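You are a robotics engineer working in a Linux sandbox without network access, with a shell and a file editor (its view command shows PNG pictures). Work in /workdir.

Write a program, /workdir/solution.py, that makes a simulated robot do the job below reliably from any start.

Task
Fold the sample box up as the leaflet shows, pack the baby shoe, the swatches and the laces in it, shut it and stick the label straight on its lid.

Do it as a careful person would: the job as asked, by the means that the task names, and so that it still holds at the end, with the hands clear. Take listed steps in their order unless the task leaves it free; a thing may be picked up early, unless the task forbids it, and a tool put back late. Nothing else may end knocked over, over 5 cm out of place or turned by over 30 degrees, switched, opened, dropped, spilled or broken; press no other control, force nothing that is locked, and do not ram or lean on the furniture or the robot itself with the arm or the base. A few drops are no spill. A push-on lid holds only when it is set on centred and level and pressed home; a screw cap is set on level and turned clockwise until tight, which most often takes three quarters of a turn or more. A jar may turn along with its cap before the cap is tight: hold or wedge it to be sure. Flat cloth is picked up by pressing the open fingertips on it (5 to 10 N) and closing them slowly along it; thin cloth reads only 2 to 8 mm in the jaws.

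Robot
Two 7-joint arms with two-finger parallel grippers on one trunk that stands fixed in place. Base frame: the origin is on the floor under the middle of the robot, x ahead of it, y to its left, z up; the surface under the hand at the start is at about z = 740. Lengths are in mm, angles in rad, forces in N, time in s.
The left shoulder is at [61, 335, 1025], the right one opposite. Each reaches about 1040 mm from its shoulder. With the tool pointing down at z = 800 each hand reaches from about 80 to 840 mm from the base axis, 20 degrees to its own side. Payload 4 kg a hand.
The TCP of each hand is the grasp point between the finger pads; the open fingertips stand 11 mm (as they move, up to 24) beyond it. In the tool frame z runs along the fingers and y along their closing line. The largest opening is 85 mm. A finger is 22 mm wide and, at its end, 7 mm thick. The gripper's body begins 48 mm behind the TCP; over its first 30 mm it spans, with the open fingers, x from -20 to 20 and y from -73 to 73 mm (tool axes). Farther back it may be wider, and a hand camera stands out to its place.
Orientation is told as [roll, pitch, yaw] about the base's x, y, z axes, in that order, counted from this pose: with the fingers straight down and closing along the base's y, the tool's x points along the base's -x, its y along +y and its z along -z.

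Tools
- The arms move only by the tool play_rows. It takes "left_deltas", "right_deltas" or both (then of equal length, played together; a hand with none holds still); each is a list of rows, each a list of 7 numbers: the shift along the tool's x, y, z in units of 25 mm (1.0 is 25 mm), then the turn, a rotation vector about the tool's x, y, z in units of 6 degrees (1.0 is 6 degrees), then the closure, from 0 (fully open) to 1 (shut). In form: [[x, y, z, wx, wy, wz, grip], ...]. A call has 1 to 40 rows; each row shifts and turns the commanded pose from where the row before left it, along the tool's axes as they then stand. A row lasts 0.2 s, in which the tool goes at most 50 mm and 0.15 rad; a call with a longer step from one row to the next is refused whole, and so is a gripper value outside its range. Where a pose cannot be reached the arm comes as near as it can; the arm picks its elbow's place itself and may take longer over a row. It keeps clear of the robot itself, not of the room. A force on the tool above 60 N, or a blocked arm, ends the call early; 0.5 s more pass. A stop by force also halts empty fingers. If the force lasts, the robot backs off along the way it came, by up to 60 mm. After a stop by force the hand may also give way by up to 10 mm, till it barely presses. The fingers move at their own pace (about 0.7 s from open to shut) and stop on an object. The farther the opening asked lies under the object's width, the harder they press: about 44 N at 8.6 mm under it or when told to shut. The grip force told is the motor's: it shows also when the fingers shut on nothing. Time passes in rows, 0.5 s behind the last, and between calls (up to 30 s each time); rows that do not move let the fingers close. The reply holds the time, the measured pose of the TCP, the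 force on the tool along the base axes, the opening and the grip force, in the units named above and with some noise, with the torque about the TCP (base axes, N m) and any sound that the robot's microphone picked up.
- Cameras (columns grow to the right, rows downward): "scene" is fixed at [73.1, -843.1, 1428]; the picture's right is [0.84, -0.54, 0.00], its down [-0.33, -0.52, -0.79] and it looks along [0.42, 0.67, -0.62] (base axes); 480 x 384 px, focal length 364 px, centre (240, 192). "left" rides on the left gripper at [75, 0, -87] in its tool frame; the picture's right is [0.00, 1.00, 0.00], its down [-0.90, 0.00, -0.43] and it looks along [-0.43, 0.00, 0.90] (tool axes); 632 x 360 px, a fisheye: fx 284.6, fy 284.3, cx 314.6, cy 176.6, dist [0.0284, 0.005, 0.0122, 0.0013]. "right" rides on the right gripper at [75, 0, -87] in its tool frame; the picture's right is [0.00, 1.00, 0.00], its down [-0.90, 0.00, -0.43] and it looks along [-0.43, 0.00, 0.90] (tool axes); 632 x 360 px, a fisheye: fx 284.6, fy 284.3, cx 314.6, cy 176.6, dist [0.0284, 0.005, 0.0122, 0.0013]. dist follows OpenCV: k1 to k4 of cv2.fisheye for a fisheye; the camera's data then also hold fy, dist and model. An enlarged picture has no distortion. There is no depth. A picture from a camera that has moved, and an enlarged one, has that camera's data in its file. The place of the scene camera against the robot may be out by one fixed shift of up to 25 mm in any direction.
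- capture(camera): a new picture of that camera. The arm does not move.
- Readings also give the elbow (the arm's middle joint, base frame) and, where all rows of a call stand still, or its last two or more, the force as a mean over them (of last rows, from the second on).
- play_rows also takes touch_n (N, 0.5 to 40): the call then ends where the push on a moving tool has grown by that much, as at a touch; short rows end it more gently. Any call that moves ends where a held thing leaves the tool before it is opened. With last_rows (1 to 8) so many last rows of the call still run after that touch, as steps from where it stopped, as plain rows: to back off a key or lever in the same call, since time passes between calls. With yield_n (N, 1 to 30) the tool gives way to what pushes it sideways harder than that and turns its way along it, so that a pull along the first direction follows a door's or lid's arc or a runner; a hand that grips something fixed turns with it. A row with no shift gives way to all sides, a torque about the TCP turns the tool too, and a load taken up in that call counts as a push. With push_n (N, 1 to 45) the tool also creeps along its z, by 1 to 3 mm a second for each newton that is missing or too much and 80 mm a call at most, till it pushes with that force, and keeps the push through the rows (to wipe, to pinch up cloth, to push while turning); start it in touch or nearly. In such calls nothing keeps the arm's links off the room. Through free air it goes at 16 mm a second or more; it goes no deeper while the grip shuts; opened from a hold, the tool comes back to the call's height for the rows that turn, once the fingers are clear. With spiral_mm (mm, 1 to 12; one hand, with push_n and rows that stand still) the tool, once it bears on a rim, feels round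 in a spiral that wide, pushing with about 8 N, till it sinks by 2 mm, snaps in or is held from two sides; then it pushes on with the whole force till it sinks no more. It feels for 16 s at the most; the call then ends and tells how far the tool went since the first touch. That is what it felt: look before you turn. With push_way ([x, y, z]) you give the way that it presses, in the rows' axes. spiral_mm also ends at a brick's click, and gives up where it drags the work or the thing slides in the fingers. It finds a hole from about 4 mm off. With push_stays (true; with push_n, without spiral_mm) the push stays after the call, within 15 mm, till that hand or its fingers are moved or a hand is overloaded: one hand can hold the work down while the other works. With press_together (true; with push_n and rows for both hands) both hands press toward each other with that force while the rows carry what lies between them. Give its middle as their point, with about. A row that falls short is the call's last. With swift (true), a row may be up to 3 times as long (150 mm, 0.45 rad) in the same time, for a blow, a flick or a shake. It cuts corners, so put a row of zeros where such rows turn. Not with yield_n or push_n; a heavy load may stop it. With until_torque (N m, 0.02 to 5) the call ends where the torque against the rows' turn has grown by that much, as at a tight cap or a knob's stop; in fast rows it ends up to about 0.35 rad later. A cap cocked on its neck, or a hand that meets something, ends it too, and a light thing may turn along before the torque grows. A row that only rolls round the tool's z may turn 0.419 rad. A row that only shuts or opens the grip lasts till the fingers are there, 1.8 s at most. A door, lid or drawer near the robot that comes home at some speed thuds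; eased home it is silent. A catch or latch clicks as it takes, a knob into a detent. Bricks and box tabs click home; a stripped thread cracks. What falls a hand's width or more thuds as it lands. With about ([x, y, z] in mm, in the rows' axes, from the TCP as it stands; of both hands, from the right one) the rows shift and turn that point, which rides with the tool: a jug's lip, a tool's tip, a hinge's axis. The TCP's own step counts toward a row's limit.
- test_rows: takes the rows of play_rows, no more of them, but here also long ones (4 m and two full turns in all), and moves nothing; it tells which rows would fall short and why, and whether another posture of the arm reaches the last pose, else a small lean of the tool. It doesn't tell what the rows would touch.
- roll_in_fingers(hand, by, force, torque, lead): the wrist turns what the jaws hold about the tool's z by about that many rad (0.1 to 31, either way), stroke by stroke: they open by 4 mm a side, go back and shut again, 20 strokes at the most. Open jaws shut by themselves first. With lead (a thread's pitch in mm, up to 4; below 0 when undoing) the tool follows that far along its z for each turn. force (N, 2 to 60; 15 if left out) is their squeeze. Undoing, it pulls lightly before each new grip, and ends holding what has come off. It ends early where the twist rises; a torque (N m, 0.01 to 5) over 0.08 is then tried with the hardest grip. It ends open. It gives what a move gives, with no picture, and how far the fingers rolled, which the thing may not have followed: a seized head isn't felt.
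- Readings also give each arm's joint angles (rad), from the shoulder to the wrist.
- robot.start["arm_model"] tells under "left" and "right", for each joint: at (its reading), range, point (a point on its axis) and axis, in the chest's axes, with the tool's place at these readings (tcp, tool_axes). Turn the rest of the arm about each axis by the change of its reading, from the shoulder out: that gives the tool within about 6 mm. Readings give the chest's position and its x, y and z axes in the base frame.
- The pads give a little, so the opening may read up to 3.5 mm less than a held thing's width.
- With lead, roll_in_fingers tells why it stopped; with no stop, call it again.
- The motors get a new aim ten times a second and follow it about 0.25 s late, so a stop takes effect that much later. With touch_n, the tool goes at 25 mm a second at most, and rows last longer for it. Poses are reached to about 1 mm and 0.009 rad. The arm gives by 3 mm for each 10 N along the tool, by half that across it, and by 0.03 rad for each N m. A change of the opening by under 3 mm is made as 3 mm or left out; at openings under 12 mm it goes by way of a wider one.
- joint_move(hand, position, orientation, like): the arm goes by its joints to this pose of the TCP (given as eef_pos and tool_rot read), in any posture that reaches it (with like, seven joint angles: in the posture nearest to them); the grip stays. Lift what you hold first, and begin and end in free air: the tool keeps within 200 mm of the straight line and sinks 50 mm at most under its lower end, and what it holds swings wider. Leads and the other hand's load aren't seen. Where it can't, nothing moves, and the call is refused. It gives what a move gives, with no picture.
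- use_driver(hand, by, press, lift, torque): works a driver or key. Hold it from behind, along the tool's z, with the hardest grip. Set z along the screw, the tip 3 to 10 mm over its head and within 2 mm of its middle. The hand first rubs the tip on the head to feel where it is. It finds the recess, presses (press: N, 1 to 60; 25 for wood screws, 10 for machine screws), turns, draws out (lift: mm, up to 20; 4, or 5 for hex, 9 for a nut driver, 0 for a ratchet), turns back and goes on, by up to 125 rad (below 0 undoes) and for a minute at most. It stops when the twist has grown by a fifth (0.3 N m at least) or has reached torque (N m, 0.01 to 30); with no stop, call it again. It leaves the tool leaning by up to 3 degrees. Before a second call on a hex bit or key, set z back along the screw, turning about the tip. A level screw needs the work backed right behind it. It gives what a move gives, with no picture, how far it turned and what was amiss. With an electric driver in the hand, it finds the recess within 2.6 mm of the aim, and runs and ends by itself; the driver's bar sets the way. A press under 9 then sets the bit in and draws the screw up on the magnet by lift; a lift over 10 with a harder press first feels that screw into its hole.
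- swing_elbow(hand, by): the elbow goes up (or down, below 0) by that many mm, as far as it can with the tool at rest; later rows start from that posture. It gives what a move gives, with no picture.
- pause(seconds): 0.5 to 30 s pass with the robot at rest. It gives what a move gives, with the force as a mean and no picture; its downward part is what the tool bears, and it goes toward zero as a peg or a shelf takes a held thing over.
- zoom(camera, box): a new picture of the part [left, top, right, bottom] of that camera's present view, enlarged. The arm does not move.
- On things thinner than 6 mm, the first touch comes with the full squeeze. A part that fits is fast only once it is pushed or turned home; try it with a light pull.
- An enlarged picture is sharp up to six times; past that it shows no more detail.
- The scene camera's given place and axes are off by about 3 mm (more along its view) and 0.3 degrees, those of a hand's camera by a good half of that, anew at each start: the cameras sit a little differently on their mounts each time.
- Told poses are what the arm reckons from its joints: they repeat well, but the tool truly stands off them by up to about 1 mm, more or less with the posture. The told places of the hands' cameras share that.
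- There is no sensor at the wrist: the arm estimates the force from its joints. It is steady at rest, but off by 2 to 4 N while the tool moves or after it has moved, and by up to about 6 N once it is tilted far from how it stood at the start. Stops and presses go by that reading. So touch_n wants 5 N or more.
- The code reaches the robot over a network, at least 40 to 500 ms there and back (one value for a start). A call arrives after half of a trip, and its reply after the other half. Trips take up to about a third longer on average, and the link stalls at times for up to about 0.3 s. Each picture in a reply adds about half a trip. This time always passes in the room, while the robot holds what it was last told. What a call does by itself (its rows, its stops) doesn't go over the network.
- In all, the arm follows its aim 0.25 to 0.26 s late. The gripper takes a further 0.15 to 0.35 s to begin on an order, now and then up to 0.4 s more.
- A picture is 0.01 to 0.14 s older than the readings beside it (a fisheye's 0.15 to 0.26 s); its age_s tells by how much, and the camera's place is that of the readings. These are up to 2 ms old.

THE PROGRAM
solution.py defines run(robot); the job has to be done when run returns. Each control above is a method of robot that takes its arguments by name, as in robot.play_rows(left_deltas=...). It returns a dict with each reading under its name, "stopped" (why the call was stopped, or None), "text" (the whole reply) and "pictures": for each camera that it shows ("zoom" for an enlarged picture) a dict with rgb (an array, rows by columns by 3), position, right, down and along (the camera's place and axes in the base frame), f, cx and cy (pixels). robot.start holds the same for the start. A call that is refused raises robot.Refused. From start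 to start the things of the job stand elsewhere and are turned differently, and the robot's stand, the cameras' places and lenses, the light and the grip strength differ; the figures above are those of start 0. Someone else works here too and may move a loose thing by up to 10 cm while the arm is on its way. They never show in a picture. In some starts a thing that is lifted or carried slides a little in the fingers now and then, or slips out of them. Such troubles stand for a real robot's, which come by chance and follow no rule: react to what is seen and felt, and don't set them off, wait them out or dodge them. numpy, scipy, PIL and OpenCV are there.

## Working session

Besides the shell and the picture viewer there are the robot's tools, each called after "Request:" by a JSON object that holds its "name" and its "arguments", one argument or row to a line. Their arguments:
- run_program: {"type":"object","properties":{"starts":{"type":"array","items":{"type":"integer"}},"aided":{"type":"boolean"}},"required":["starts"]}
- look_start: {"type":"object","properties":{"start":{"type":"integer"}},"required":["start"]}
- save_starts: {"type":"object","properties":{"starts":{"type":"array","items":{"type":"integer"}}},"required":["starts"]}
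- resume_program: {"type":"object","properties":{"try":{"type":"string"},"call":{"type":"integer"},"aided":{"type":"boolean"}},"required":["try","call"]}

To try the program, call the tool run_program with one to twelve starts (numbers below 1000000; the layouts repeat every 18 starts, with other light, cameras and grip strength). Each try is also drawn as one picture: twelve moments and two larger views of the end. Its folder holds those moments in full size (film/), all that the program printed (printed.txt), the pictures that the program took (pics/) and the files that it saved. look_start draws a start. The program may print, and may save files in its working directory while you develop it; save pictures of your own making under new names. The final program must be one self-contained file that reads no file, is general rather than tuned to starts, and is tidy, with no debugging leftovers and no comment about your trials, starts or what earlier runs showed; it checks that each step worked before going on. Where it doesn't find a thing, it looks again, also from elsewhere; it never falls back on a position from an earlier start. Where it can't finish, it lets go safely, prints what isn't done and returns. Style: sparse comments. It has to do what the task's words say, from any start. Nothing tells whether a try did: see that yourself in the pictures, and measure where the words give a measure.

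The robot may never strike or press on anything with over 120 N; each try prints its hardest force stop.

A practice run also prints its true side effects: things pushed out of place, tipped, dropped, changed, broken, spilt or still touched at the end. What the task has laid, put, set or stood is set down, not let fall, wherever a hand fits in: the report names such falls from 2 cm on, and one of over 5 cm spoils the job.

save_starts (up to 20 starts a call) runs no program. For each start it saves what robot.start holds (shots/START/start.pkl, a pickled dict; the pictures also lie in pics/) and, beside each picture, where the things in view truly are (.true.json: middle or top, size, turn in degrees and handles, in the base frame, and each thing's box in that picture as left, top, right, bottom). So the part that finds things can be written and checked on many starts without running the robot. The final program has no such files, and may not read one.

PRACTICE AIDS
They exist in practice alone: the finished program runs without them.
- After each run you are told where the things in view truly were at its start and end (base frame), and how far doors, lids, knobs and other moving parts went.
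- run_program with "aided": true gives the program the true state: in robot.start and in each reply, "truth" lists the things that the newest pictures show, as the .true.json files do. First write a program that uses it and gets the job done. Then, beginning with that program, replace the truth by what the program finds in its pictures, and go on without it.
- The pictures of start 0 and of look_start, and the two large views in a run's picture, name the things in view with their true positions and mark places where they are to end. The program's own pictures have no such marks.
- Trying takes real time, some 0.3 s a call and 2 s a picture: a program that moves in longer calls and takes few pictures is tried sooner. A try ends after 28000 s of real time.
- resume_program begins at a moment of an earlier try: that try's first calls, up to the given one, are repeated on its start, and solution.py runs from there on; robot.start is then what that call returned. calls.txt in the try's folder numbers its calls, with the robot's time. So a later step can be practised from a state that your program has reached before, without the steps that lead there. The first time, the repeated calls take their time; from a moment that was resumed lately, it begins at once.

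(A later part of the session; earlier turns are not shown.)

Request:
{"name": "run_program", "arguments": {
  "starts": [373,416,417,418,419,420,421,422,423,424,425,426],
  "aided": true
}}

```text
start 373: the program ran to its end; ended at 692 s after 338 calls; force stops 0; side effects: none; picture: runs/064_start373/film.png
truly, at the start (base frame, mm): sample box middle [376.0, -65.0, 741.0], turned -94.0 degrees; baby shoe middle [333.0, -393.0, 762.0], turned 62.0 degrees; sample box inside top [380.0, -65.0, 743.0], turned -94.0 degrees; swatches middle [458.0, -433.0, 748.0], turned 109.0 degrees; laces middle [290.0, 190.0, 749.0], turned 91.0 degrees; label middle [482.0, 255.0, 815.0], turned -123.0 degrees; leaflet middle [739.0, -459.0, 873.0], turned -90.0 degrees; football boot middle [433.0, -558.0, 775.0], turned 90.0 degrees; sample box left back ear middle [481.0, 46.0, 741.0], turned to 0.0 degrees (shut 90.0, open 0.0); sample box left wall top middle [388.0, 99.0, 741.0], turned to 0.0 degrees (shut 90.0, open 0.0); sample box left outer wall middle [385.0, 62.0, 741.0], turned to 0.0 degrees (shut 90.0, open 0.0); label feeder middle [513.0, 234.0, 777.0], turned -123.0 degrees; sample box left inner wall middle [391.0, 136.0, 741.0], turned to 0.0 degrees (shut 90.0, open 0.0); sample box left lid wing middle [579.0, 27.0, 741.0], turned to 0.0 degrees (shut 90.0, open 0.0); sample box right lid wing middle [562.0, -187.0, 741.0], turned to 0.0 degrees (shut 90.0, open 0.0); sample box back wall middle [474.0, -72.0, 741.0], turned to -0.0 degrees (shut 90.0, open 0.0)
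truly, at the end (base frame, mm): sample box inside top [464.0, -86.0, 743.0], turned -91.0 degrees; label middle [463.0, -107.0, 809.0], turned -91.0 degrees; label feeder middle [513.0, 234.0, 777.0], turned -123.0 degrees; sample box right wall top middle [459.0, -176.0, 810.0], turned to 84.3 degrees (shut 90.0, open 0.0); sample box right outer wall middle [459.0, -180.0, 776.0], turned to 89.6 degrees (shut 90.0, open 0.0); sample box right inner wall middle [459.0, -172.0, 777.0], turned to 95.1 degrees (shut 90.0, open 0.0); sample box right lid wing middle [460.0, -163.0, 782.0], turned to 101.8 degrees (shut 90.0, open 0.0); leaflet middle [739.0, -459.0, 873.0], turned -90.0 degrees; sample box lid middle [461.0, -86.0, 807.0], turned to 91.1 degrees (shut 90.0, open 0.0); football boot middle [433.0, -558.0, 775.0], turned 90.0 degrees; sample box back wall middle [524.0, -87.0, 776.0], turned to 91.1 degrees (shut 90.0, open 0.0); sample box tuck flap middle [399.0, -85.0, 774.0], turned to 88.6 degrees (shut 90.0, open 0.0); sample box front wall middle [396.0, -85.0, 775.0], turned to 89.3 degrees (shut 90.0, open 0.0); sample box left wall top middle [462.0, 4.0, 810.0], turned to 83.7 degrees (shut 90.0, open 0.0); sample box left lid wing middle [462.0, -10.0, 782.0], turned to 103.1 degrees (shut 90.0, open 0.0); sample box left outer wall middle [462.0, 8.0, 776.0], turned to 89.6 degrees (shut 90.0, open 0.0)
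truly, parts that move: sample box left back ear turns from 90 (shut) to 0 (open) degrees: 0 at the start, -0.7 to 172 on the way, 89.6 at the end; sample box left wall top turns from 90 (shut) to 0 (open) degrees: 0 at the start, -0.2 to 85.5 on the way, 83.7 at the end; sample box left outer wall turns from 90 (shut) to 0 (open) degrees: 0 at the start, -0.1 to 90.4 on the way, 89.6 at the end; sample box left inner wall turns from 90 (shut) to 0 (open) degrees: 0 at the start, 0 to 135.2 on the way, 95.6 at the end; sample box left lid wing turns from 90 (shut) to 0 (open) degrees: 0 at the start, -1.4 to 172 on the way, 103.1 at the end; sample box right lid wing turns from 90 (shut) to 0 (open) degrees: 0 at the start, -2.1 to 172 on the way, 101.8 at the end; sample box back wall turns from 90 (shut) to 0 (open) degrees: -0 at the start, -0.7 to 134.7 on the way, 91.1 at the end; sample box right back ear turns from 90 (shut) to 0 (open) degrees: 0 at the start, -0.7 to 172 on the way, 89.6 at the end

start 416: the program ran to its end; ended at 590 s after 292 calls; force stops 0; side effects: none; picture: runs/064_start416/film.png
truly, at the start (base frame, mm): sample box middle [400.0, 37.0, 741.0], turned -74.0 degrees; baby shoe middle [383.0, -278.0, 762.0], turned -141.0 degrees; sample box inside top [404.0, 38.0, 743.0], turned -74.0 degrees; swatches middle [563.0, -266.0, 748.0], turned -74.0 degrees; laces middle [315.0, 320.0, 749.0], turned -136.0 degrees; label middle [537.0, 310.0, 815.0], turned -63.0 degrees; label feeder middle [569.0, 327.0, 777.0], turned -63.0 degrees; sample box right inner wall middle [455.0, -157.0, 741.0], turned to 0.0 degrees (shut 90.0, open 0.0); sample box right wall top middle [445.0, -122.0, 741.0],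 turned to 0.0 degrees (shut 90.0, open 0.0); sample box right outer wall middle [435.0, -86.0, 741.0], turned to 0.0 degrees (shut 90.0, open 0.0); sample box right back ear middle [525.0, -51.0, 741.0], turned to 0.0 degrees (shut 90.0, open 0.0); sample box left lid wing middle [558.0, 193.0, 741.0], turned to 0.0 degrees (shut 90.0, open 0.0); sample box right front ear middle [339.0, -104.0, 741.0], turned to -0.0 degrees (shut 90.0, open 0.0); sample box left back ear middle [460.0, 177.0, 741.0], turned to 0.0 degrees (shut 90.0, open 0.0); leaflet middle [739.0, -375.0, 873.0], turned -90.0 degrees; sample box right lid wing middle [617.0, -13.0, 741.0], turned to 0.0 degrees (shut 90.0, open 0.0)
truly, at the end (base frame, mm): label middle [472.0, -14.0, 809.0], turned -90.0 degrees; label feeder middle [569.0, 327.0, 777.0], turned -63.0 degrees; football boot middle [433.0, -458.0, 775.0], turned 90.0 degrees; leaflet middle [739.0, -375.0, 873.0], turned -90.0 degrees; sample box left wall top middle [466.0, 99.0, 810.0], turned to 85.6 degrees (shut 90.0, open 0.0); sample box right wall top middle [466.0, -82.0, 810.0], turned to 85.9 degrees (shut 90.0, open 0.0); sample box left outer wall middle [466.0, 102.0, 776.0], turned to 89.6 degrees (shut 90.0, open 0.0); sample box left inner wall middle [466.0, 95.0, 777.0], turned to 93.8 degrees (shut 90.0, open 0.0); sample box right outer wall middle [466.0, -85.0, 776.0], turned to 89.6 degrees (shut 90.0, open 0.0); sample box left lid wing middle [466.0, 85.0, 782.0], turned to 103.1 degrees (shut 90.0, open 0.0); sample box right inner wall middle [466.0, -78.0, 776.0], turned to 93.4 degrees (shut 90.0, open 0.0); sample box lid middle [466.0, 8.0, 807.0], turned to 91.0 degrees (shut 90.0, open 0.0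); sample box back wall middle [529.0, 8.0, 776.0], turned to 91.1 degrees (shut 90.0, open 0.0); shoe jack middle [475.0, -699.0, 793.0], turned 180.0 degrees; sample box front wall middle [402.0, 8.0, 775.0], turned to 89.3 degrees (shut 90.0, open 0.0)
truly, parts that move: sample box right inner wall turns from 90 (shut) to 0 (open) degrees: 0 at the start, 0 to 133.5 on the way, 93.4 at the end; sample box right wall top turns from 90 (shut) to 0 (open) degrees: 0 at the start, 0 to 88.3 on the way, 85.9 at the end; sample box right outer wall turns from 90 (shut) to 0 (open) degrees: 0 at the start, -1.9 to 90.4 on the way, 89.6 at the end; sample box right back ear turns from 90 (shut) to 0 (open) degrees: 0 at the start, -0.5 to 172 on the way, 89.6 at the end; sample box left lid wing turns from 90 (shut) to 0 (open) degrees: 0 at the start, -1.4 to 172 on the way, 103.1 at the end; sample box right front ear turns from 90 (shut) to 0 (open) degrees: -0 at the start, -10 to 166 on the way, 89.6 at the end; sample box left back ear turns from 90 (shut) to 0 (open) degrees: 0 at the start, -0.5 to 172 on the way, 89.6 at the end; sample box right lid wing turns from 90 (shut) to 0 (open) degrees: 0 at the start, -1.5 to 172 on the way, 101.3 at the end

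start 417: the program ran to its end; ended at 639 s after 279 calls; force stops 0; side effects: none; picture: runs/064_start417/film.png
truly, at the start (base frame, mm): sample box middle [384.0, -5.0, 741.0], turned -87.0 degrees; baby shoe middle [251.0, -309.0, 762.0], turned 159.0 degrees; sample box inside top [388.0, -5.0, 743.0], turned -87.0 degrees; swatches middle [540.0, -271.0, 748.0], turned 115.0 degrees; laces middle [423.0, 363.0, 749.0], turned 156.0 degrees; label middle [555.0, 222.0, 815.0], turned -67.0 degrees; label feeder middle [589.0, 236.0, 777.0], turned -67.0 degrees; sample box left inner wall middle [372.0, 196.0, 741.0], turned to 0.0 degrees (shut 90.0, open 0.0); sample box left back ear middle [474.0, 119.0, 741.0], turned to 0.0 degrees (shut 90.0, open 0.0); sample box left wall top middle [374.0, 160.0, 741.0], turned to 0.0 degrees (shut 90.0, open 0.0); sample box left lid wing middle [573.0, 114.0, 741.0], turned to 0.0 degrees (shut 90.0, open 0.0); sample box left outer wall middle [377.0, 122.0, 741.0], turned to 0.0 degrees (shut 90.0, open 0.0); sample box right wall top middle [394.0, -170.0, 741.0], turned to 0.0 degrees (shut 90.0, open 0.0); sample box right outer wall middle [392.0, -132.0, 741.0], turned to 0.0 degrees (shut 90.0, open 0.0); sample box right inner wall middle [397.0, -206.0, 741.0], turned to 0.0 degrees (shut 90.0, open 0.0); sample box right back ear middle [488.0, -118.0, 741.0], turned to 0.0 degrees (shut 90.0, open 0.0)
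truly, at the end (base frame, mm): label middle [394.0, -48.0, 809.0], turned -108.0 degrees; label feeder middle [589.0, 236.0, 777.0], turned -67.0 degrees; football boot middle [433.0, -458.0, 775.0], turned 90.0 degrees; leaflet middle [748.0, -372.0, 873.0], turned -89.0 degrees; sample box right wall top middle [370.0, -111.0, 810.0], turned to 84.1 degrees (shut 90.0, open 0.0); sample box right outer wall middle [369.0, -114.0, 776.0], turned to 89.6 degrees (shut 90.0, open 0.0); sample box right inner wall middle [371.0, -107.0, 777.0], turned to 95.3 degrees (shut 90.0, open 0.0); sample box right lid wing middle [375.0, -98.0, 782.0], turned to 102.3 degrees (shut 90.0, open 0.0); sample box left wall top middle [425.0, 61.0, 810.0], turned to 84.6 degrees (shut 90.0, open 0.0); sample box left outer wall middle [426.0, 64.0, 776.0], turned to 89.6 degrees (shut 90.0, open 0.0); sample box left inner wall middle [424.0, 57.0, 777.0], turned to 94.8 degrees (shut 90.0, open 0.0); sample box back wall middle [458.0, -44.0, 776.0], turned to 91.0 degrees (shut 90.0, open 0.0); sample box lid middle [398.0, -25.0, 807.0], turned to 91.2 degrees (shut 90.0, open 0.0); shoe jack middle [475.0, -699.0, 793.0], turned 180.0 degrees; sample box front wall middle [336.0, -5.0, 775.0], turned to 89.4 degrees (shut 90.0, open 0.0)
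truly, parts that move: sample box left inner wall turns from 90 (shut) to 0 (open) degrees: 0 at the start, 0 to 135.3 on the way, 94.8 at the end; sample box left back ear turns from 90 (shut) to 0 (open) degrees: 0 at the start, 0 to 172 on the way, 89.6 at the end; sample box left wall top turns from 90 (shut) to 0 (open) degrees: 0 at the start, 0 to 86.3 on the way, 84.6 at the end; sample box left lid wing turns from 90 (shut) to 0 (open) degrees: 0 at the start, -1.4 to 172 on the way, 103.2 at the end; sample box left outer wall turns from 90 (shut) to 0 (open) degrees: 0 at the start, 0 to 90.4 on the way, 89.6 at the end; sample box right wall top turns from 90 (shut) to 0 (open) degrees: 0 at the start, 0 to 87 on the way, 84.1 at the end; sample box right outer wall turns from 90 (shut) to 0 (open) degrees: 0 at the start, -1.9 to 90.4 on the way, 89.6 at the end; sample box right inner wall turns from 90 (shut) to 0 (open) degrees: 0 at the start, 0 to 131.8 on the way, 95.3 at the end

start 418: the program ran to its end; ended at 580 s after 286 calls; force stops 0; side effects: none; picture: runs/064_start418/film.png
truly, at the start (base frame, mm): sample box middle [404.0, -1.0, 741.0], turned -58.0 degrees; baby shoe middle [358.0, -312.0, 762.0], turned -43.0 degrees; sample box inside top [407.0, 1.0, 743.0], turned -58.0 degrees; swatches middle [500.0, -304.0, 748.0], turned -75.0 degrees; laces middle [352.0, 358.0, 749.0], turned 72.0 degrees; label middle [502.0, 319.0, 815.0], turned -71.0 degrees; sample box right inner wall middle [510.0, -172.0, 741.0], turned to 0.0 degrees (shut 90.0, open 0.0); sample box right wall top middle [491.0, -141.0, 741.0], turned to 0.0 degrees (shut 90.0, open 0.0); sample box right outer wall middle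 [471.0, -109.0, 741.0], turned to 0.0 degrees (shut 90.0, open 0.0); sample box right front ear middle [384.0, -153.0, 741.0], turned to -0.0 degrees (shut 90.0, open 0.0); label feeder middle [537.0, 331.0, 777.0], turned -71.0 degrees; sample box right back ear middle [549.0, -51.0, 741.0], turned to 0.0 degrees (shut 90.0, open 0.0); leaflet middle [734.0, -361.0, 873.0], turned -92.0 degrees; football boot middle [433.0, -458.0, 775.0], turned 90.0 degrees; sample box left lid wing middle [513.0, 193.0, 741.0], turned to 0.0 degrees (shut 90.0, open 0.0); sample box left back ear middle [424.0, 151.0, 741.0], turned to 0.0 degrees (shut 90.0, open 0.0)
truly, at the end (base frame, mm): label middle [482.0, -33.0, 809.0], turned -88.0 degrees; label feeder middle [537.0, 331.0, 777.0], turned -71.0 degrees; football boot middle [433.0, -458.0, 775.0], turned 90.0 degrees; leaflet middle [734.0, -361.0, 873.0], turned -92.0 degrees; sample box right wall top middle [480.0, -103.0, 810.0], turned to 77.5 degrees (shut 90.0, open 0.0); sample box right outer wall middle [481.0, -107.0, 776.0], turned to 89.7 degrees (shut 90.0, open 0.0); sample box right inner wall middle [480.0, -100.0, 777.0], turned to 101.8 degrees (shut 90.0, open 0.0); sample box left wall top middle [476.0, 77.0, 810.0], turned to 79.7 degrees (shut 90.0, open 0.0); sample box left outer wall middle [476.0, 80.0, 776.0], turned to 89.7 degrees (shut 90.0, open 0.0); sample box left inner wall middle [476.0, 73.0, 777.0], turned to 99.6 degrees (shut 90.0, open 0.0); sample box left lid wing middle [477.0, 63.0, 782.0], turned to 103.2 degrees (shut 90.0, open 0.0); sample box lid middle [479.0, -13.0, 807.0], turned to 91.2 degrees (shut 90.0, open 0.0); sample box back wall middle [542.0, -12.0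, 776.0], turned to 90.9 degrees (shut 90.0, open 0.0); sample box front wall middle [414.0, -15.0, 775.0], turned to 89.4 degrees (shut 90.0, open 0.0); shoe jack middle [475.0, -699.0, 793.0], turned -180.0 degrees; light switch rocker middle [833.0, 550.0, 1193.0], turned to 7.0 degrees (shut -7.0, open 7.0)
truly, parts that move: sample box right inner wall turns from 90 (shut) to 0 (open) degrees: 0 at the start, 0 to 134.5 on the way, 101.8 at the end; sample box right wall top turns from 90 (shut) to 0 (open) degrees: 0 at the start, -0.1 to 80.3 on the way, 77.5 at the end; sample box right outer wall turns from 90 (shut) to 0 (open) degrees: 0 at the start, -1.8 to 90.4 on the way, 89.7 at the end; sample box right front ear turns from 90 (shut) to 0 (open) degrees: -0 at the start, -12.5 to 168.9 on the way, 89.6 at the end; sample box right back ear turns from 90 (shut) to 0 (open) degrees: 0 at the start, 0 to 172 on the way, 89.6 at the end; sample box left lid wing turns from 90 (shut) to 0 (open) degrees: 0 at the start, -1.4 to 172 on the way, 103.2 at the end; sample box left back ear turns from 90 (shut) to 0 (open) degrees: 0 at the start, 0 to 172 on the way, 89.6 at the end; sample box tuck flap turns from 90 (shut) to 0 (open) degrees: -0 at the start, -1.8 to 111.1 on the way, 88.4 at the end

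start 419: the program ran to its end; ended at 616 s after 284 calls; force stops 0; side effects: none; picture: runs/064_start419/film.png
truly, at the start (base frame, mm): sample box middle [510.0, 13.0, 741.0], turned -109.0 degrees; baby shoe middle [478.0, -330.0, 762.0], turned 98.0 degrees; sample box inside top [514.0, 12.0, 743.0], turned -109.0 degrees; swatches middle [622.0, -310.0, 748.0], turned -54.0 degrees; laces middle [457.0, 311.0, 749.0], turned 53.0 degrees; label middle [546.0, 346.0, 815.0], turned -74.0 degrees; sample box right inner wall middle [444.0, -177.0, 741.0], turned to 0.0 degrees (shut 90.0, open 0.0); sample box right wall top middle [456.0, -143.0, 741.0], turned to 0.0 degrees (shut 90.0, open 0.0); sample box right back ear middle [562.0, -131.0, 741.0], turned to 0.0 degrees (shut 90.0, open 0.0); sample box right outer wall middle [468.0, -107.0, 741.0], turned to 0.0 degrees (shut 90.0, open 0.0); label feeder middle [581.0, 356.0, 777.0], turned -74.0 degrees; sample box right lid wing middle [659.0, -153.0, 741.0], turned to 0.0 degrees (shut 90.0, open 0.0); sample box right front ear middle [380.0, -67.0, 741.0], turned to -0.0 degrees (shut 90.0, open 0.0); sample box left front ear middle [458.0, 157.0, 741.0], turned to -0.0 degrees (shut 90.0, open 0.0); sample box left inner wall middle [577.0, 203.0, 741.0], turned to 0.0 degrees (shut 90.0, open 0.0); sample box back wall middle [603.0, -20.0, 741.0], turned to -0.0 degrees (shut 90.0, open 0.0)
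truly, at the end (base frame, mm): label middle [481.0, -20.0, 809.0], turned -88.0 degrees; label feeder middle [581.0, 356.0, 777.0], turned -74.0 degrees; football boot middle [583.0, -458.0, 775.0], turned 90.0 degrees; sample box right wall top middle [478.0, -90.0, 810.0], turned to 84.5 degrees (shut 90.0, open 0.0); sample box left wall top middle [474.0, 91.0, 810.0], turned to 79.3 degrees (shut 90.0, open 0.0); sample box right outer wall middle [478.0, -93.0, 776.0], turned to 89.6 degrees (shut 90.0, open 0.0); sample box right inner wall middle [478.0, -86.0, 777.0], turned to 94.9 degrees (shut 90.0, open 0.0); sample box left outer wall middle [474.0, 94.0, 776.0], turned to 89.7 degrees (shut 90.0, open 0.0); sample box right lid wing middle [478.0, -76.0, 782.0], turned to 101.9 degrees (shut 90.0, open 0.0); sample box left inner wall middle [474.0, 87.0, 777.0], turned to 100.0 degrees (shut 90.0, open 0.0); sample box lid middle [476.0, 1.0, 807.0], turned to 91.1 degrees (shut 90.0, open 0.0); sample box back wall middle [539.0, 2.0, 776.0], turned to 91.0 degrees (shut 90.0, open 0.0); leaflet middle [889.0, -375.0, 873.0], turned -90.0 degrees; sample box front wall middle [412.0, -1.0, 775.0], turned to 89.3 degrees (shut 90.0, open 0.0); shoe jack middle [625.0, -699.0, 793.0], turned 180.0 degrees
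truly, parts that move: sample box right inner wall turns from 90 (shut) to 0 (open) degrees: 0 at the start, 0 to 131.6 on the way, 94.9 at the end; sample box right wall top turns from 90 (shut) to 0 (open) degrees: 0 at the start, 0 to 87.5 on the way, 84.5 at the end; sample box right back ear turns from 90 (shut) to 0 (open) degrees: 0 at the start, 0 to 172 on the way, 89.6 at the end; sample box right outer wall turns from 90 (shut) to 0 (open) degrees: 0 at the start, -1.9 to 90.4 on the way, 89.6 at the end; sample box right lid wing turns from 90 (shut) to 0 (open) degrees: 0 at the start, -1.5 to 172 on the way, 101.9 at the end; sample box right front ear turns from 90 (shut) to 0 (open) degrees: -0 at the start, -11.6 to 168 on the way, 89.6 at the end; sample box left front ear turns from 90 (shut) to 0 (open) degrees: -0 at the start, -0 to 171.1 on the way, 89.6 at the end; sample box left inner wall turns from 90 (shut) to 0 (open) degrees: 0 at the start, 0 to 135.2 on the way, 100 at the end

start 420: the program ran to its end; ended at 521 s after 269 calls; force stops 0; side effects: none; picture: runs/064_start420/film.png
truly, at the start (base frame, mm): sample box middle [490.0, -49.0, 741.0], turned -69.0 degrees; baby shoe middle [459.0, -343.0, 762.0], turned 76.0 degrees; sample box inside top [493.0, -48.0, 743.0], turned -69.0 degrees; swatches middle [716.0, -307.0, 748.0], turned 154.0 degrees; laces middle [569.0, 400.0, 749.0], turned 6.0 degrees; label middle [738.0, 260.0, 815.0], turned -95.0 degrees; sample box left back ear middle [537.0, 96.0, 741.0], turned to 0.0 degrees (shut 90.0, open 0.0); sample box left inner wall middle [416.0, 138.0, 741.0], turned to 0.0 degrees (shut 90.0, open 0.0); sample box left wall top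 middle [430.0, 104.0, 741.0], turned to 0.0 degrees (shut 90.0, open 0.0); sample box left outer wall middle [443.0, 69.0, 741.0], turned to 0.0 degrees (shut 90.0, open 0.0); sample box left lid wing middle [633.0, 122.0, 741.0], turned to 0.0 degrees (shut 90.0, open 0.0); sample box back wall middle [581.0, -14.0, 741.0], turned to -0.0 degrees (shut 90.0, open 0.0); sample box right front ear middle [443.0, -195.0, 741.0], turned to -0.0 degrees (shut 90.0, open 0.0); sample box right inner wall middle [563.0, -237.0, 741.0], turned to 0.0 degrees (shut 90.0, open 0.0); sample box right wall top middle [550.0, -203.0, 741.0], turned to 0.0 degrees (shut 90.0, open 0.0); sample box right outer wall middle [536.0, -168.0, 741.0], turned to 0.0 degrees (shut 90.0, open 0.0)
truly, at the end (base frame, mm): sample box middle [457.0, -8.0, 741.0], turned -89.0 degrees; baby shoe middle [488.0, -8.0, 765.0], turned -177.0 degrees; sample box inside top [461.0, -7.0, 743.0], turned -89.0 degrees; swatches middle [430.0, -7.0, 751.0], turned 179.0 degrees; laces middle [432.0, -8.0, 769.0], turned -89.0 degrees; label middle [738.0, 260.0, 815.0], turned -95.0 degrees; sample box left lid wing middle [615.0, 101.0, 832.0], turned to -1.0 degrees (shut 90.0, open 0.0); sample box tuck flap middle [684.0, -6.0, 894.0], turned to 0.4 degrees (shut 90.0, open 0.0); sample box right lid wing middle [617.0, -114.0, 833.0], turned to 0.1 degrees (shut 90.0, open 0.0); sample box lid middle [615.0, -6.0, 832.0], turned to -3.6 degrees (shut 90.0, open 0.0); sample box right back ear middle [546.0, -125.0, 764.0], turned to -2.2 degrees (shut 90.0, open 0.0); sample box right wall top middle [458.0, -98.0, 810.0], turned to 85.0 degrees (shut 90.0, open 0.0); sample box left back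 ear middle [544.0, 112.0, 764.0], turned to -1.4 degrees (shut 90.0, open 0.0); sample box right outer wall middle [458.0, -101.0, 776.0], turned to 89.6 degrees (shut 90.0, open 0.0); sample box right inner wall middle [458.0, -94.0, 777.0], turned to 94.3 degrees (shut 90.0, open 0.0); sample box left wall top middle [457.0, 83.0, 810.0], turned to 78.9 degrees (shut 90.0, open 0.0)
truly, parts that move: sample box left back ear turns from 90 (shut) to 0 (open) degrees: 0 at the start, -1.5 to 0 on the way, -1.4 at the end; sample box left inner wall turns from 90 (shut) to 0 (open) degrees: 0 at the start, -0.1 to 133.3 on the way, 100.4 at the end; sample box left wall top turns from 90 (shut) to 0 (open) degrees: 0 at the start, -0.2 to 87.8 on the way, 78.9 at the end; sample box left outer wall turns from 90 (shut) to 0 (open) degrees: 0 at the start, -0.1 to 90.5 on the way, 89.7 at the end; sample box left lid wing turns from 90 (shut) to 0 (open) degrees: 0 at the start, -2.2 to 3.2 on the way, -1 at the end; sample box back wall turns from 90 (shut) to 0 (open) degrees: -0 at the start, -3.4 to 121.7 on the way, 45.7 at the end; sample box right front ear turns from 90 (shut) to 0 (open) degrees: -0 at the start, -0 to 158.4 on the way, 89.6 at the end; sample box right inner wall turns from 90 (shut) to 0 (open) degrees: 0 at the start, -0.1 to 128.7 on the way, 94.3 at the end
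Stopped: the lid cannot be got hold of. Not done: shutting the box, labelling it.

start 421: the program ran to its end; ended at 636 s after 301 calls; force stops 0; side effects: none; picture: runs/064_start421/film.png
truly, at the start (base frame, mm): sample box middle [369.0, -42.0, 741.0], turned -75.0 degrees; baby shoe middle [396.0, -361.0, 762.0], turned -121.0 degrees; sample box inside top [373.0, -41.0, 743.0], turned -75.0 degrees; swatches middle [576.0, -399.0, 748.0], turned -3.0 degrees; laces middle [376.0, 272.0, 749.0], turned 129.0 degrees; label middle [565.0, 297.0, 815.0], turned -123.0 degrees; label feeder middle [596.0, 277.0, 777.0], turned -123.0 degrees; sample box left lid wing middle [530.0, 111.0, 741.0], turned to 0.0 degrees (shut 90.0, open 0.0); sample box left back ear middle [432.0, 97.0, 741.0], turned to 0.0 degrees (shut 90.0, open 0.0); sample box right inner wall middle [420.0, -237.0, 741.0], turned to 0.0 degrees (shut 90.0, open 0.0); sample box right wall top middle [410.0, -202.0, 741.0], turned to 0.0 degrees (shut 90.0, open 0.0); sample box right outer wall middle [401.0, -166.0, 741.0], turned to 0.0 degrees (shut 90.0, open 0.0); sample box right back ear middle [492.0, -133.0, 741.0], turned to 0.0 degrees (shut 90.0, open 0.0); sample box lid middle [557.0, 7.0, 741.0], turned to -0.0 degrees (shut 90.0, open 0.0); sample box left wall top middle [327.0, 117.0, 741.0], turned to 0.0 degrees (shut 90.0, open 0.0); sample box left inner wall middle [317.0, 153.0, 741.0], turned to 0.0 degrees (shut 90.0, open 0.0)
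truly, at the end (base frame, mm): label middle [483.0, -60.0, 809.0], turned -95.0 degrees; label feeder middle [596.0, 277.0, 777.0], turned -123.0 degrees; sample box right wall top middle [472.0, -128.0, 810.0], turned to 85.5 degrees (shut 90.0, open 0.0); football boot middle [433.0, -508.0, 775.0], turned 90.0 degrees; leaflet middle [739.0, -425.0, 873.0], turned -90.0 degrees; sample box right outer wall middle [471.0, -132.0, 776.0], turned to 89.6 degrees (shut 90.0, open 0.0); sample box right lid wing middle [473.0, -115.0, 782.0], turned to 101.8 degrees (shut 90.0, open 0.0); sample box left wall top middle [487.0, 51.0, 810.0], turned to 80.0 degrees (shut 90.0, open 0.0); sample box lid middle [480.0, -39.0, 807.0], turned to 91.1 degrees (shut 90.0, open 0.0); sample box left outer wall middle [487.0, 55.0, 776.0], turned to 89.7 degrees (shut 90.0, open 0.0); sample box left inner wall middle [487.0, 48.0, 777.0], turned to 99.3 degrees (shut 90.0, open 0.0); sample box back wall middle [543.0, -44.0, 776.0], turned to 91.0 degrees (shut 90.0, open 0.0); sample box left lid wing middle [486.0, 37.0, 782.0], turned to 103.2 degrees (shut 90.0, open 0.0); sample box tuck flap middle [418.0, -33.0, 774.0], turned to 88.5 degrees (shut 90.0, open 0.0); sample box front wall middle [415.0, -33.0, 775.0], turned to 89.4 degrees (shut 90.0, open 0.0); shoe jack middle [475.0, -749.0, 793.0], turned -180.0 degrees
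truly, parts that move: sample box left lid wing turns from 90 (shut) to 0 (open) degrees: 0 at the start, -1.5 to 172 on the way, 103.2 at the end; sample box left back ear turns from 90 (shut) to 0 (open) degrees: 0 at the start, 0 to 172 on the way, 89.6 at the end; sample box right inner wall turns from 90 (shut) to 0 (open) degrees: 0 at the start, 0 to 134.3 on the way, 93.8 at the end; sample box right wall top turns from 90 (shut) to 0 (open) degrees: 0 at the start, 0 to 88.3 on the way, 85.5 at the end; sample box right outer wall turns from 90 (shut) to 0 (open) degrees: 0 at the start, -1.8 to 90.4 on the way, 89.6 at the end; sample box right back ear turns from 90 (shut) to 0 (open) degrees: 0 at the start, 0 to 172 on the way, 89.6 at the end; sample box lid turns from 90 (shut) to 0 (open) degrees: -0 at the start, -45.2 to 91.1 on the way, 91.1 at the end; sample box left wall top turns from 90 (shut) to 0 (open) degrees: 0 at the start, 0 to 81.5 on the way, 80 at the end

start 422: the program ran to its end; ended at 561 s after 277 calls; force stops 0; side effects: none; picture: runs/064_start422/film.png
truly, at the start (base frame, mm): sample box middle [387.0, -6.0, 741.0], turned -94.0 degrees; baby shoe middle [378.0, -318.0, 762.0], turned -71.0 degrees; sample box inside top [391.0, -6.0, 743.0], turned -94.0 degrees; swatches middle [501.0, -303.0, 748.0], turned -14.0 degrees; laces middle [342.0, 334.0, 749.0], turned 126.0 degrees; label middle [545.0, 301.0, 815.0], turned -74.0 degrees; sample box left back ear middle [492.0, 106.0, 741.0], turned to 0.0 degrees (shut 90.0, open 0.0); label feeder middle [581.0, 311.0, 777.0], turned -74.0 degrees; sample box right back ear middle [475.0, -131.0, 741.0], turned to 0.0 degrees (shut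 90.0, open 0.0); sample box left lid wing middle [590.0, 87.0, 741.0], turned to 0.0 degrees (shut 90.0, open 0.0); sample box right lid wing middle [574.0, -127.0, 741.0], turned to 0.0 degrees (shut 90.0, open 0.0); sample box left inner wall middle [401.0, 195.0, 741.0], turned to 0.0 degrees (shut 90.0, open 0.0); sample box left wall top middle [399.0, 158.0, 741.0], turned to 0.0 degrees (shut 90.0, open 0.0); sample box left outer wall middle [396.0, 121.0, 741.0], turned to 0.0 degrees (shut 90.0, open 0.0); sample box right wall top middle [376.0, -170.0, 741.0], turned to 0.0 degrees (shut 90.0, open 0.0); sample box right outer wall middle [378.0, -133.0, 741.0], turned to 0.0 degrees (shut 90.0, open 0.0)
truly, at the end (base frame, mm): label middle [509.0, -43.0, 809.0], turned -89.0 degrees; label feeder middle [581.0, 311.0, 777.0], turned -74.0 degrees; football boot middle [483.0, -458.0, 775.0], turned 90.0 degrees; leaflet middle [742.0, -367.0, 873.0], turned -91.0 degrees; sample box right wall top middle [507.0, -109.0, 810.0], turned to 78.7 degrees (shut 90.0, open 0.0); sample box right outer wall middle [507.0, -113.0, 776.0], turned to 89.7 degrees (shut 90.0, open 0.0); sample box right inner wall middle [507.0, -106.0, 777.0], turned to 100.6 degrees (shut 90.0, open 0.0); sample box left wall top middle [504.0, 71.0, 810.0], turned to 80.1 degrees (shut 90.0, open 0.0); sample box left outer wall middle [504.0, 74.0, 776.0], turned to 89.7 degrees (shut 90.0, open 0.0); sample box left inner wall middle [504.0, 67.0, 777.0], turned to 99.3 degrees (shut 90.0, open 0.0); sample box left lid wing middle [505.0, 57.0, 782.0], turned to 103.1 degrees (shut 90.0, open 0.0); sample box lid middle [506.0, -19.0, 807.0], turned to 91.1 degrees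 (shut 90.0, open 0.0); sample box front wall middle [441.0, -20.0, 775.0], turned to 89.3 degrees (shut 90.0, open 0.0); sample box back wall middle [569.0, -18.0, 776.0], turned to 91.0 degrees (shut 90.0, open 0.0); shoe jack middle [525.0, -699.0, 793.0], turned -180.0 degrees
truly, parts that move: sample box left back ear turns from 90 (shut) to 0 (open) degrees: 0 at the start, 0 to 171.9 on the way, 89.6 at the end; sample box right back ear turns from 90 (shut) to 0 (open) degrees: 0 at the start, 0 to 172 on the way, 89.6 at the end; sample box left lid wing turns from 90 (shut) to 0 (open) degrees: 0 at the start, -1.4 to 172 on the way, 103.1 at the end; sample box right lid wing turns from 90 (shut) to 0 (open) degrees: 0 at the start, -1.4 to 172 on the way, 101.4 at the end; sample box left inner wall turns from 90 (shut) to 0 (open) degrees: 0 at the start, 0 to 136.4 on the way, 99.3 at the end; sample box left wall top turns from 90 (shut) to 0 (open) degrees: 0 at the start, 0 to 81.3 on the way, 80.1 at the end; sample box left outer wall turns from 90 (shut) to 0 (open) degrees: 0 at the start, -0.1 to 90.4 on the way, 89.7 at the end; sample box right wall top turns from 90 (shut) to 0 (open) degrees: 0 at the start, 0 to 80.5 on the way, 78.7 at the end

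start 423: the program ran to its end; ended at 597 s after 284 calls; force stops 0; side effects: none; picture: runs/064_start423/film.png
truly, at the start (base frame, mm): sample box middle [373.0, 96.0, 741.0], turned -96.0 degrees; baby shoe middle [266.0, -158.0, 762.0], turned 166.0 degrees; sample box inside top [377.0, 95.0, 743.0], turned -96.0 degrees; swatches middle [583.0, -207.0, 748.0], turned -103.0 degrees; laces middle [297.0, 326.0, 749.0], turned 101.0 degrees; label middle [454.0, 423.0, 815.0], turned -95.0 degrees; sample box right lid wing middle [557.0, -31.0, 741.0], turned to 0.0 degrees (shut 90.0, open 0.0); sample box right back ear middle [458.0, -32.0, 741.0], turned to 0.0 degrees (shut 90.0, open 0.0); sample box lid middle [567.0, 76.0, 741.0], turned to -0.0 degrees (shut 90.0, open 0.0); label feeder middle [491.0, 420.0, 777.0], turned -95.0 degrees; sample box right wall top middle [357.0, -68.0, 741.0], turned to 0.0 degrees (shut 90.0, open 0.0); sample box right inner wall middle [353.0, -105.0, 741.0], turned to 0.0 degrees (shut 90.0, open 0.0); sample box right outer wall middle [361.0, -31.0, 741.0], turned to 0.0 degrees (shut 90.0, open 0.0); sample box back wall middle [471.0, 86.0, 741.0], turned to 0.0 degrees (shut 90.0, open 0.0); leaflet middle [739.0, -275.0, 873.0], turned -90.0 degrees; sample box tuck flap middle [659.0, 67.0, 741.0], turned to -0.0 degrees (shut 90.0, open 0.0)
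truly, at the end (base frame, mm): label middle [456.0, 38.0, 809.0], turned -86.0 degrees; label feeder middle [491.0, 420.0, 777.0], turned -95.0 degrees; football boot middle [433.0, -358.0, 775.0], turned 90.0 degrees; sample box left wall top middle [447.0, 149.0, 810.0], turned to 86.4 degrees (shut 90.0, open 0.0); leaflet middle [741.0, -276.0, 873.0], turned -90.0 degrees; sample box left outer wall middle [447.0, 153.0, 776.0], turned to 89.6 degrees (shut 90.0, open 0.0); sample box left inner wall middle [447.0, 145.0, 776.0], turned to 93.0 degrees (shut 90.0, open 0.0); sample box left lid wing middle [448.0, 135.0, 782.0], turned to 103.2 degrees (shut 90.0, open 0.0); shoe jack middle [475.0, -599.0, 793.0], turned -180.0 degrees; sample box lid middle [453.0, 59.0, 807.0], turned to 91.1 degrees (shut 90.0, open 0.0); sample box back wall middle [515.0, 63.0, 776.0], turned to 91.0 degrees (shut 90.0, open 0.0); sample box right wall top middle [457.0, -31.0, 810.0], turned to 79.8 degrees (shut 90.0, open 0.0); sample box right outer wall middle [458.0, -34.0, 776.0], turned to 89.7 degrees (shut 90.0, open 0.0); sample box tuck flap middle [391.0, 56.0, 774.0], turned to 88.5 degrees (shut 90.0, open 0.0); sample box front wall middle [388.0, 55.0, 775.0], turned to 89.3 degrees (shut 90.0, open 0.0)
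truly, parts that move: sample box right lid wing turns from 90 (shut) to 0 (open) degrees: 0 at the start, -2.2 to 172 on the way, 101.9 at the end; sample box right back ear turns from 90 (shut) to 0 (open) degrees: 0 at the start, -0.4 to 172 on the way, 89.6 at the end; sample box lid turns from 90 (shut) to 0 (open) degrees: -0 at the start, -48.3 to 91.1 on the way, 91.1 at the end; sample box right wall top turns from 90 (shut) to 0 (open) degrees: 0 at the start, -0.1 to 81.8 on the way, 79.8 at the end; sample box right inner wall turns from 90 (shut) to 0 (open) degrees: 0 at the start, 0 to 130.7 on the way, 99.5 at the end; sample box right outer wall turns from 90 (shut) to 0 (open) degrees: 0 at the start, -1.7 to 90.4 on the way, 89.7 at the end; sample box back wall turns from 90 (shut) to 0 (open) degrees: 0 at the start, -1.6 to 134.4 on the way, 91 at the end; sample box tuck flap turns from 90 (shut) to 0 (open) degrees: -0 at the start, -0.3 to 114.5 on the way, 88.5 at the end

start 424: the program ran to its end; ended at 654 s after 284 calls; force stops 0; side effects: none; picture: runs/064_start424/film.png
truly, at the start (base frame, mm): sample box middle [495.0, 68.0, 741.0], turned -116.0 degrees; baby shoe middle [697.0, -179.0, 762.0], turned 101.0 degrees; sample box inside top [498.0, 67.0, 743.0], turned -116.0 degrees; swatches middle [521.0, -162.0, 748.0], turned 102.0 degrees; laces middle [463.0, 332.0, 749.0], turned -10.0 degrees; label middle [657.0, 386.0, 815.0], turned -115.0 degrees; sample box right back ear middle [530.0, -81.0, 741.0], turned to 0.0 degrees (shut 90.0, open 0.0); sample box right lid wing middle [624.0, -113.0, 741.0], turned to 0.0 degrees (shut 90.0, open 0.0); sample box right outer wall middle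 [439.0, -47.0, 741.0], turned to 0.0 degrees (shut 90.0, open 0.0); sample box right wall top middle [423.0, -80.0, 741.0], turned to 0.0 degrees (shut 90.0, open 0.0); sample box back wall middle [583.0, 26.0, 741.0], turned to -0.0 degrees (shut 90.0, open 0.0); sample box right inner wall middle [407.0, -113.0, 741.0], turned to 0.0 degrees (shut 90.0, open 0.0); sample box lid middle [670.0, -16.0, 741.0], turned to -0.0 degrees (shut 90.0, open 0.0); label feeder middle [690.0, 370.0, 777.0], turned -115.0 degrees; sample box right front ear middle [356.0, 3.0, 741.0], turned to -0.0 degrees (shut 90.0, open 0.0); sample box left inner wall middle [583.0, 250.0, 741.0], turned to 0.0 degrees (shut 90.0, open 0.0)
truly, at the end (base frame, mm): label middle [540.0, 80.0, 809.0], turned -102.0 degrees; sample box left wall top middle [558.0, 188.0, 810.0], turned to 81.2 degrees (shut 90.0, open 0.0); football boot middle [583.0, -408.0, 775.0], turned 90.0 degrees; sample box left outer wall middle [558.0, 191.0, 776.0], turned to 89.7 degrees (shut 90.0, open 0.0); sample box left inner wall middle [557.0, 185.0, 777.0], turned to 98.1 degrees (shut 90.0, open 0.0); sample box left lid wing middle [555.0, 174.0, 782.0], turned to 103.1 degrees (shut 90.0, open 0.0); label feeder middle [690.0, 370.0, 777.0], turned -115.0 degrees; sample box lid middle [538.0, 100.0, 807.0], turned to 91.1 degrees (shut 90.0, open 0.0); sample box front wall middle [475.0, 114.0, 775.0], turned to 89.3 degrees (shut 90.0, open 0.0); sample box tuck flap middle [478.0, 114.0, 774.0], turned to 88.6 degrees (shut 90.0, open 0.0); sample box back wall middle [600.0, 86.0, 776.0], turned to 91.0 degrees (shut 90.0, open 0.0); sample box right wall top middle [518.0, 12.0, 810.0],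 turned to 79.7 degrees (shut 90.0, open 0.0); shoe jack middle [625.0, -649.0, 793.0], turned 180.0 degrees; sample box right inner wall middle [519.0, 16.0, 777.0], turned to 99.6 degrees (shut 90.0, open 0.0); sample box right outer wall middle [517.0, 9.0, 776.0], turned to 89.7 degrees (shut 90.0, open 0.0); leaflet middle [881.0, -314.0, 873.0], turned -90.0 degrees
truly, parts that move: sample box right back ear turns from 90 (shut) to 0 (open) degrees: 0 at the start, 0 to 172 on the way, 89.6 at the end; sample box right lid wing turns from 90 (shut) to 0 (open) degrees: 0 at the start, -4.7 to 172 on the way, 102.2 at the end; sample box right outer wall turns from 90 (shut) to 0 (open) degrees: 0 at the start, -1.9 to 90.5 on the way, 89.7 at the end; sample box right wall top turns from 90 (shut) to 0 (open) degrees: 0 at the start, 0 to 81.8 on the way, 79.7 at the end; sample box back wall turns from 90 (shut) to 0 (open) degrees: -0 at the start, -0.7 to 130.8 on the way, 91 at the end; sample box right inner wall turns from 90 (shut) to 0 (open) degrees: 0 at the start, 0 to 134.6 on the way, 99.6 at the end; sample box lid turns from 90 (shut) to 0 (open) degrees: -0 at the start, -48.2 to 91.1 on the way, 91.1 at the end; sample box right front ear turns from 90 (shut) to 0 (open) degrees: -0 at the start, -10.5 to 167.7 on the way, 89.6 at the end

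start 425: the program ran to its end; ended at 695 s after 292 calls; force stops 0; side effects: none; picture: runs/064_start425/film.png
truly, at the start (base frame, mm): sample box middle [408.0, -93.0, 741.0], turned -79.0 degrees; baby shoe middle [317.0, -336.0, 762.0], turned -110.0 degrees; sample box inside top [412.0, -92.0, 743.0], turned -79.0 degrees; swatches middle [517.0, -373.0, 748.0], turned -156.0 degrees; laces middle [287.0, 176.0, 749.0], turned -23.0 degrees; label middle [417.0, 296.0, 815.0], turned -69.0 degrees; leaflet middle [720.0, -412.0, 873.0], turned -91.0 degrees; sample box right inner wall middle [446.0, -291.0, 741.0], turned to 0.0 degrees (shut 90.0, open 0.0); sample box right wall top middle [439.0, -255.0, 741.0], turned to 0.0 degrees (shut 90.0, open 0.0); sample box right back ear middle [525.0, -191.0, 741.0], turned to 0.0 degrees (shut 90.0, open 0.0); sample box right outer wall middle [432.0, -218.0, 741.0], turned to 0.0 degrees (shut 90.0, open 0.0); sample box left lid wing middle [580.0, 49.0, 741.0], turned to 0.0 degrees (shut 90.0, open 0.0); sample box left back ear middle [481.0, 42.0, 741.0], turned to 0.0 degrees (shut 90.0, open 0.0); football boot middle [433.0, -508.0, 775.0], turned 90.0 degrees; label feeder middle [452.0, 309.0, 777.0], turned -69.0 degrees; sample box left inner wall middle [370.0, 105.0, 741.0], turned to 0.0 degrees (shut 90.0, open 0.0)
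truly, at the end (base frame, mm): label middle [466.0, -96.0, 809.0], turned -92.0 degrees; label feeder middle [452.0, 309.0, 777.0], turned -69.0 degrees; sample box right wall top middle [458.0, -166.0, 810.0], turned to 76.9 degrees (shut 90.0, open 0.0); leaflet middle [720.0, -412.0, 873.0], turned -91.0 degrees; sample box right outer wall middle [458.0, -169.0, 776.0], turned to 89.7 degrees (shut 90.0, open 0.0); sample box right inner wall middle [458.0, -162.0, 778.0], turned to 102.3 degrees (shut 90.0, open 0.0); sample box right lid wing middle [459.0, -152.0, 782.0], turned to 102.1 degrees (shut 90.0, open 0.0); football boot middle [433.0, -508.0, 775.0], turned 90.0 degrees; sample box lid middle [462.0, -76.0, 807.0], turned to 91.1 degrees (shut 90.0, open 0.0); sample box back wall middle [525.0, -78.0, 776.0], turned to 91.0 degrees (shut 90.0, open 0.0); sample box tuck flap middle [400.0, -74.0, 774.0], turned to 88.5 degrees (shut 90.0, open 0.0); sample box front wall middle [397.0, -74.0, 775.0], turned to 89.4 degrees (shut 90.0, open 0.0); sample box left wall top middle [464.0, 15.0, 810.0], turned to 85.3 degrees (shut 90.0, open 0.0); sample box left outer wall middle [464.0, 18.0, 776.0], turned to 89.6 degrees (shut 90.0, open 0.0); sample box left inner wall middle [464.0, 11.0, 777.0], turned to 94.1 degrees (shut 90.0, open 0.0); sample box left lid wing middle [464.0, 0.0, 782.0], turned to 103.2 degrees (shut 90.0, open 0.0)
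truly, parts that move: sample box right inner wall turns from 90 (shut) to 0 (open) degrees: 0 at the start, 0 to 132.2 on the way, 102.3 at the end; sample box right wall top turns from 90 (shut) to 0 (open) degrees: 0 at the start, 0 to 79.3 on the way, 76.9 at the end; sample box right back ear turns from 90 (shut) to 0 (open) degrees: 0 at the start, 0 to 172 on the way, 89.6 at the end; sample box right outer wall turns from 90 (shut) to 0 (open) degrees: 0 at the start, -2.1 to 90.4 on the way, 89.7 at the end; sample box left lid wing turns from 90 (shut) to 0 (open) degrees: 0 at the start, -1.5 to 172 on the way, 103.2 at the end; sample box left back ear turns from 90 (shut) to 0 (open) degrees: 0 at the start, 0 to 172 on the way, 89.6 at the end; sample box left inner wall turns from 90 (shut) to 0 (open) degrees: 0 at the start, 0 to 135 on the way, 94.1 at the end; sample box right front ear turns from 90 (shut) to 0 (open) degrees: -0 at the start, -13 to 167.6 on the way, 89.6 at the end

start 426: the program ran to its end; ended at 580 s after 300 calls; force stops 0; side effects: none; picture: runs/064_start426/film.png
truly, at the start (base frame, mm): sample box middle [532.0, 60.0, 741.0], turned -81.0 degrees; baby shoe middle [625.0, -255.0, 762.0], turned -11.0 degrees; sample box inside top [536.0, 60.0, 743.0], turned -81.0 degrees; swatches middle [333.0, -173.0, 748.0], turned 163.0 degrees; laces middle [340.0, 398.0, 749.0], turned -23.0 degrees; label middle [623.0, 323.0, 815.0], turned -94.0 degrees; sample box left wall top middle [506.0, 222.0, 741.0], turned to 0.0 degrees (shut 90.0, open 0.0); sample box left inner wall middle [500.0, 259.0, 741.0], turned to 0.0 degrees (shut 90.0, open 0.0); sample box right front ear middle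 [456.0, -73.0, 741.0], turned to -0.0 degrees (shut 90.0, open 0.0); sample box left outer wall middle [512.0, 186.0, 741.0], turned to 0.0 degrees (shut 90.0, open 0.0); sample box left front ear middle [418.0, 162.0, 741.0], turned to -0.0 degrees (shut 90.0, open 0.0); sample box right inner wall middle [565.0, -139.0, 741.0], turned to 0.0 degrees (shut 90.0, open 0.0); sample box right wall top middle [559.0, -103.0, 741.0], turned to 0.0 degrees (shut 90.0, open 0.0); label feeder middle [660.0, 321.0, 777.0], turned -94.0 degrees; sample box left back ear middle [609.0, 192.0, 741.0], turned to 0.0 degrees (shut 90.0, open 0.0); sample box right outer wall middle [553.0, -66.0, 741.0], turned to 0.0 degrees (shut 90.0, open 0.0)
truly, at the end (base frame, mm): label middle [424.0, 34.0, 809.0], turned -93.0 degrees; football boot middle [483.0, -408.0, 775.0], turned 90.0 degrees; label feeder middle [660.0, 321.0, 777.0], turned -94.0 degrees; sample box left wall top middle [427.0, 145.0, 810.0], turned to 85.6 degrees (shut 90.0, open 0.0); sample box left outer wall middle [428.0, 148.0, 776.0], turned to 89.6 degrees (shut 90.0, open 0.0); sample box left inner wall middle [427.0, 141.0, 777.0], turned to 93.7 degrees (shut 90.0, open 0.0); sample box left lid wing middle [427.0, 131.0, 782.0], turned to 103.2 degrees (shut 90.0, open 0.0); leaflet middle [789.0, -325.0, 873.0], turned -90.0 degrees; sample box lid middle [422.0, 55.0, 807.0], turned to 91.1 degrees (shut 90.0, open 0.0); sample box back wall middle [485.0, 51.0, 776.0], turned to 91.0 degrees (shut 90.0, open 0.0); shoe jack middle [525.0, -649.0, 793.0], turned 180.0 degrees; sample box right wall top middle [416.0, -35.0, 810.0], turned to 85.2 degrees (shut 90.0, open 0.0); sample box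 right outer wall middle [415.0, -38.0, 776.0], turned to 89.6 degrees (shut 90.0, open 0.0); sample box right inner wall middle [416.0, -31.0, 777.0], turned to 94.2 degrees (shut 90.0, open 0.0); sample box front wall middle [357.0, 59.0, 775.0], turned to 89.3 degrees (shut 90.0, open 0.0)
truly, parts that move: sample box left wall top turns from 90 (shut) to 0 (open) degrees: 0 at the start, 0 to 87.5 on the way, 85.6 at the end; sample box left inner wall turns from 90 (shut) to 0 (open) degrees: 0 at the start, 0 to 135.8 on the way, 93.7 at the end; sample box right front ear turns from 90 (shut) to 0 (open) degrees: -0 at the start, -12.5 to 169.4 on the way, 89.6 at the end; sample box left outer wall turns from 90 (shut) to 0 (open) degrees: 0 at the start, -0.1 to 90.4 on the way, 89.6 at the end; sample box left front ear turns from 90 (shut) to 0 (open) degrees: -0 at the start, -0 to 170.8 on the way, 89.6 at the end; sample box right inner wall turns from 90 (shut) to 0 (open) degrees: 0 at the start, 0 to 134.1 on the way, 94.2 at the end; sample box right wall top turns from 90 (shut) to 0 (open) degrees: 0 at the start, -0.4 to 87.8 on the way, 85.2 at the end; sample box left back ear turns from 90 (shut) to 0 (open) degrees: 0 at the start, 0 to 172 on the way, 89.6 at the end
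```

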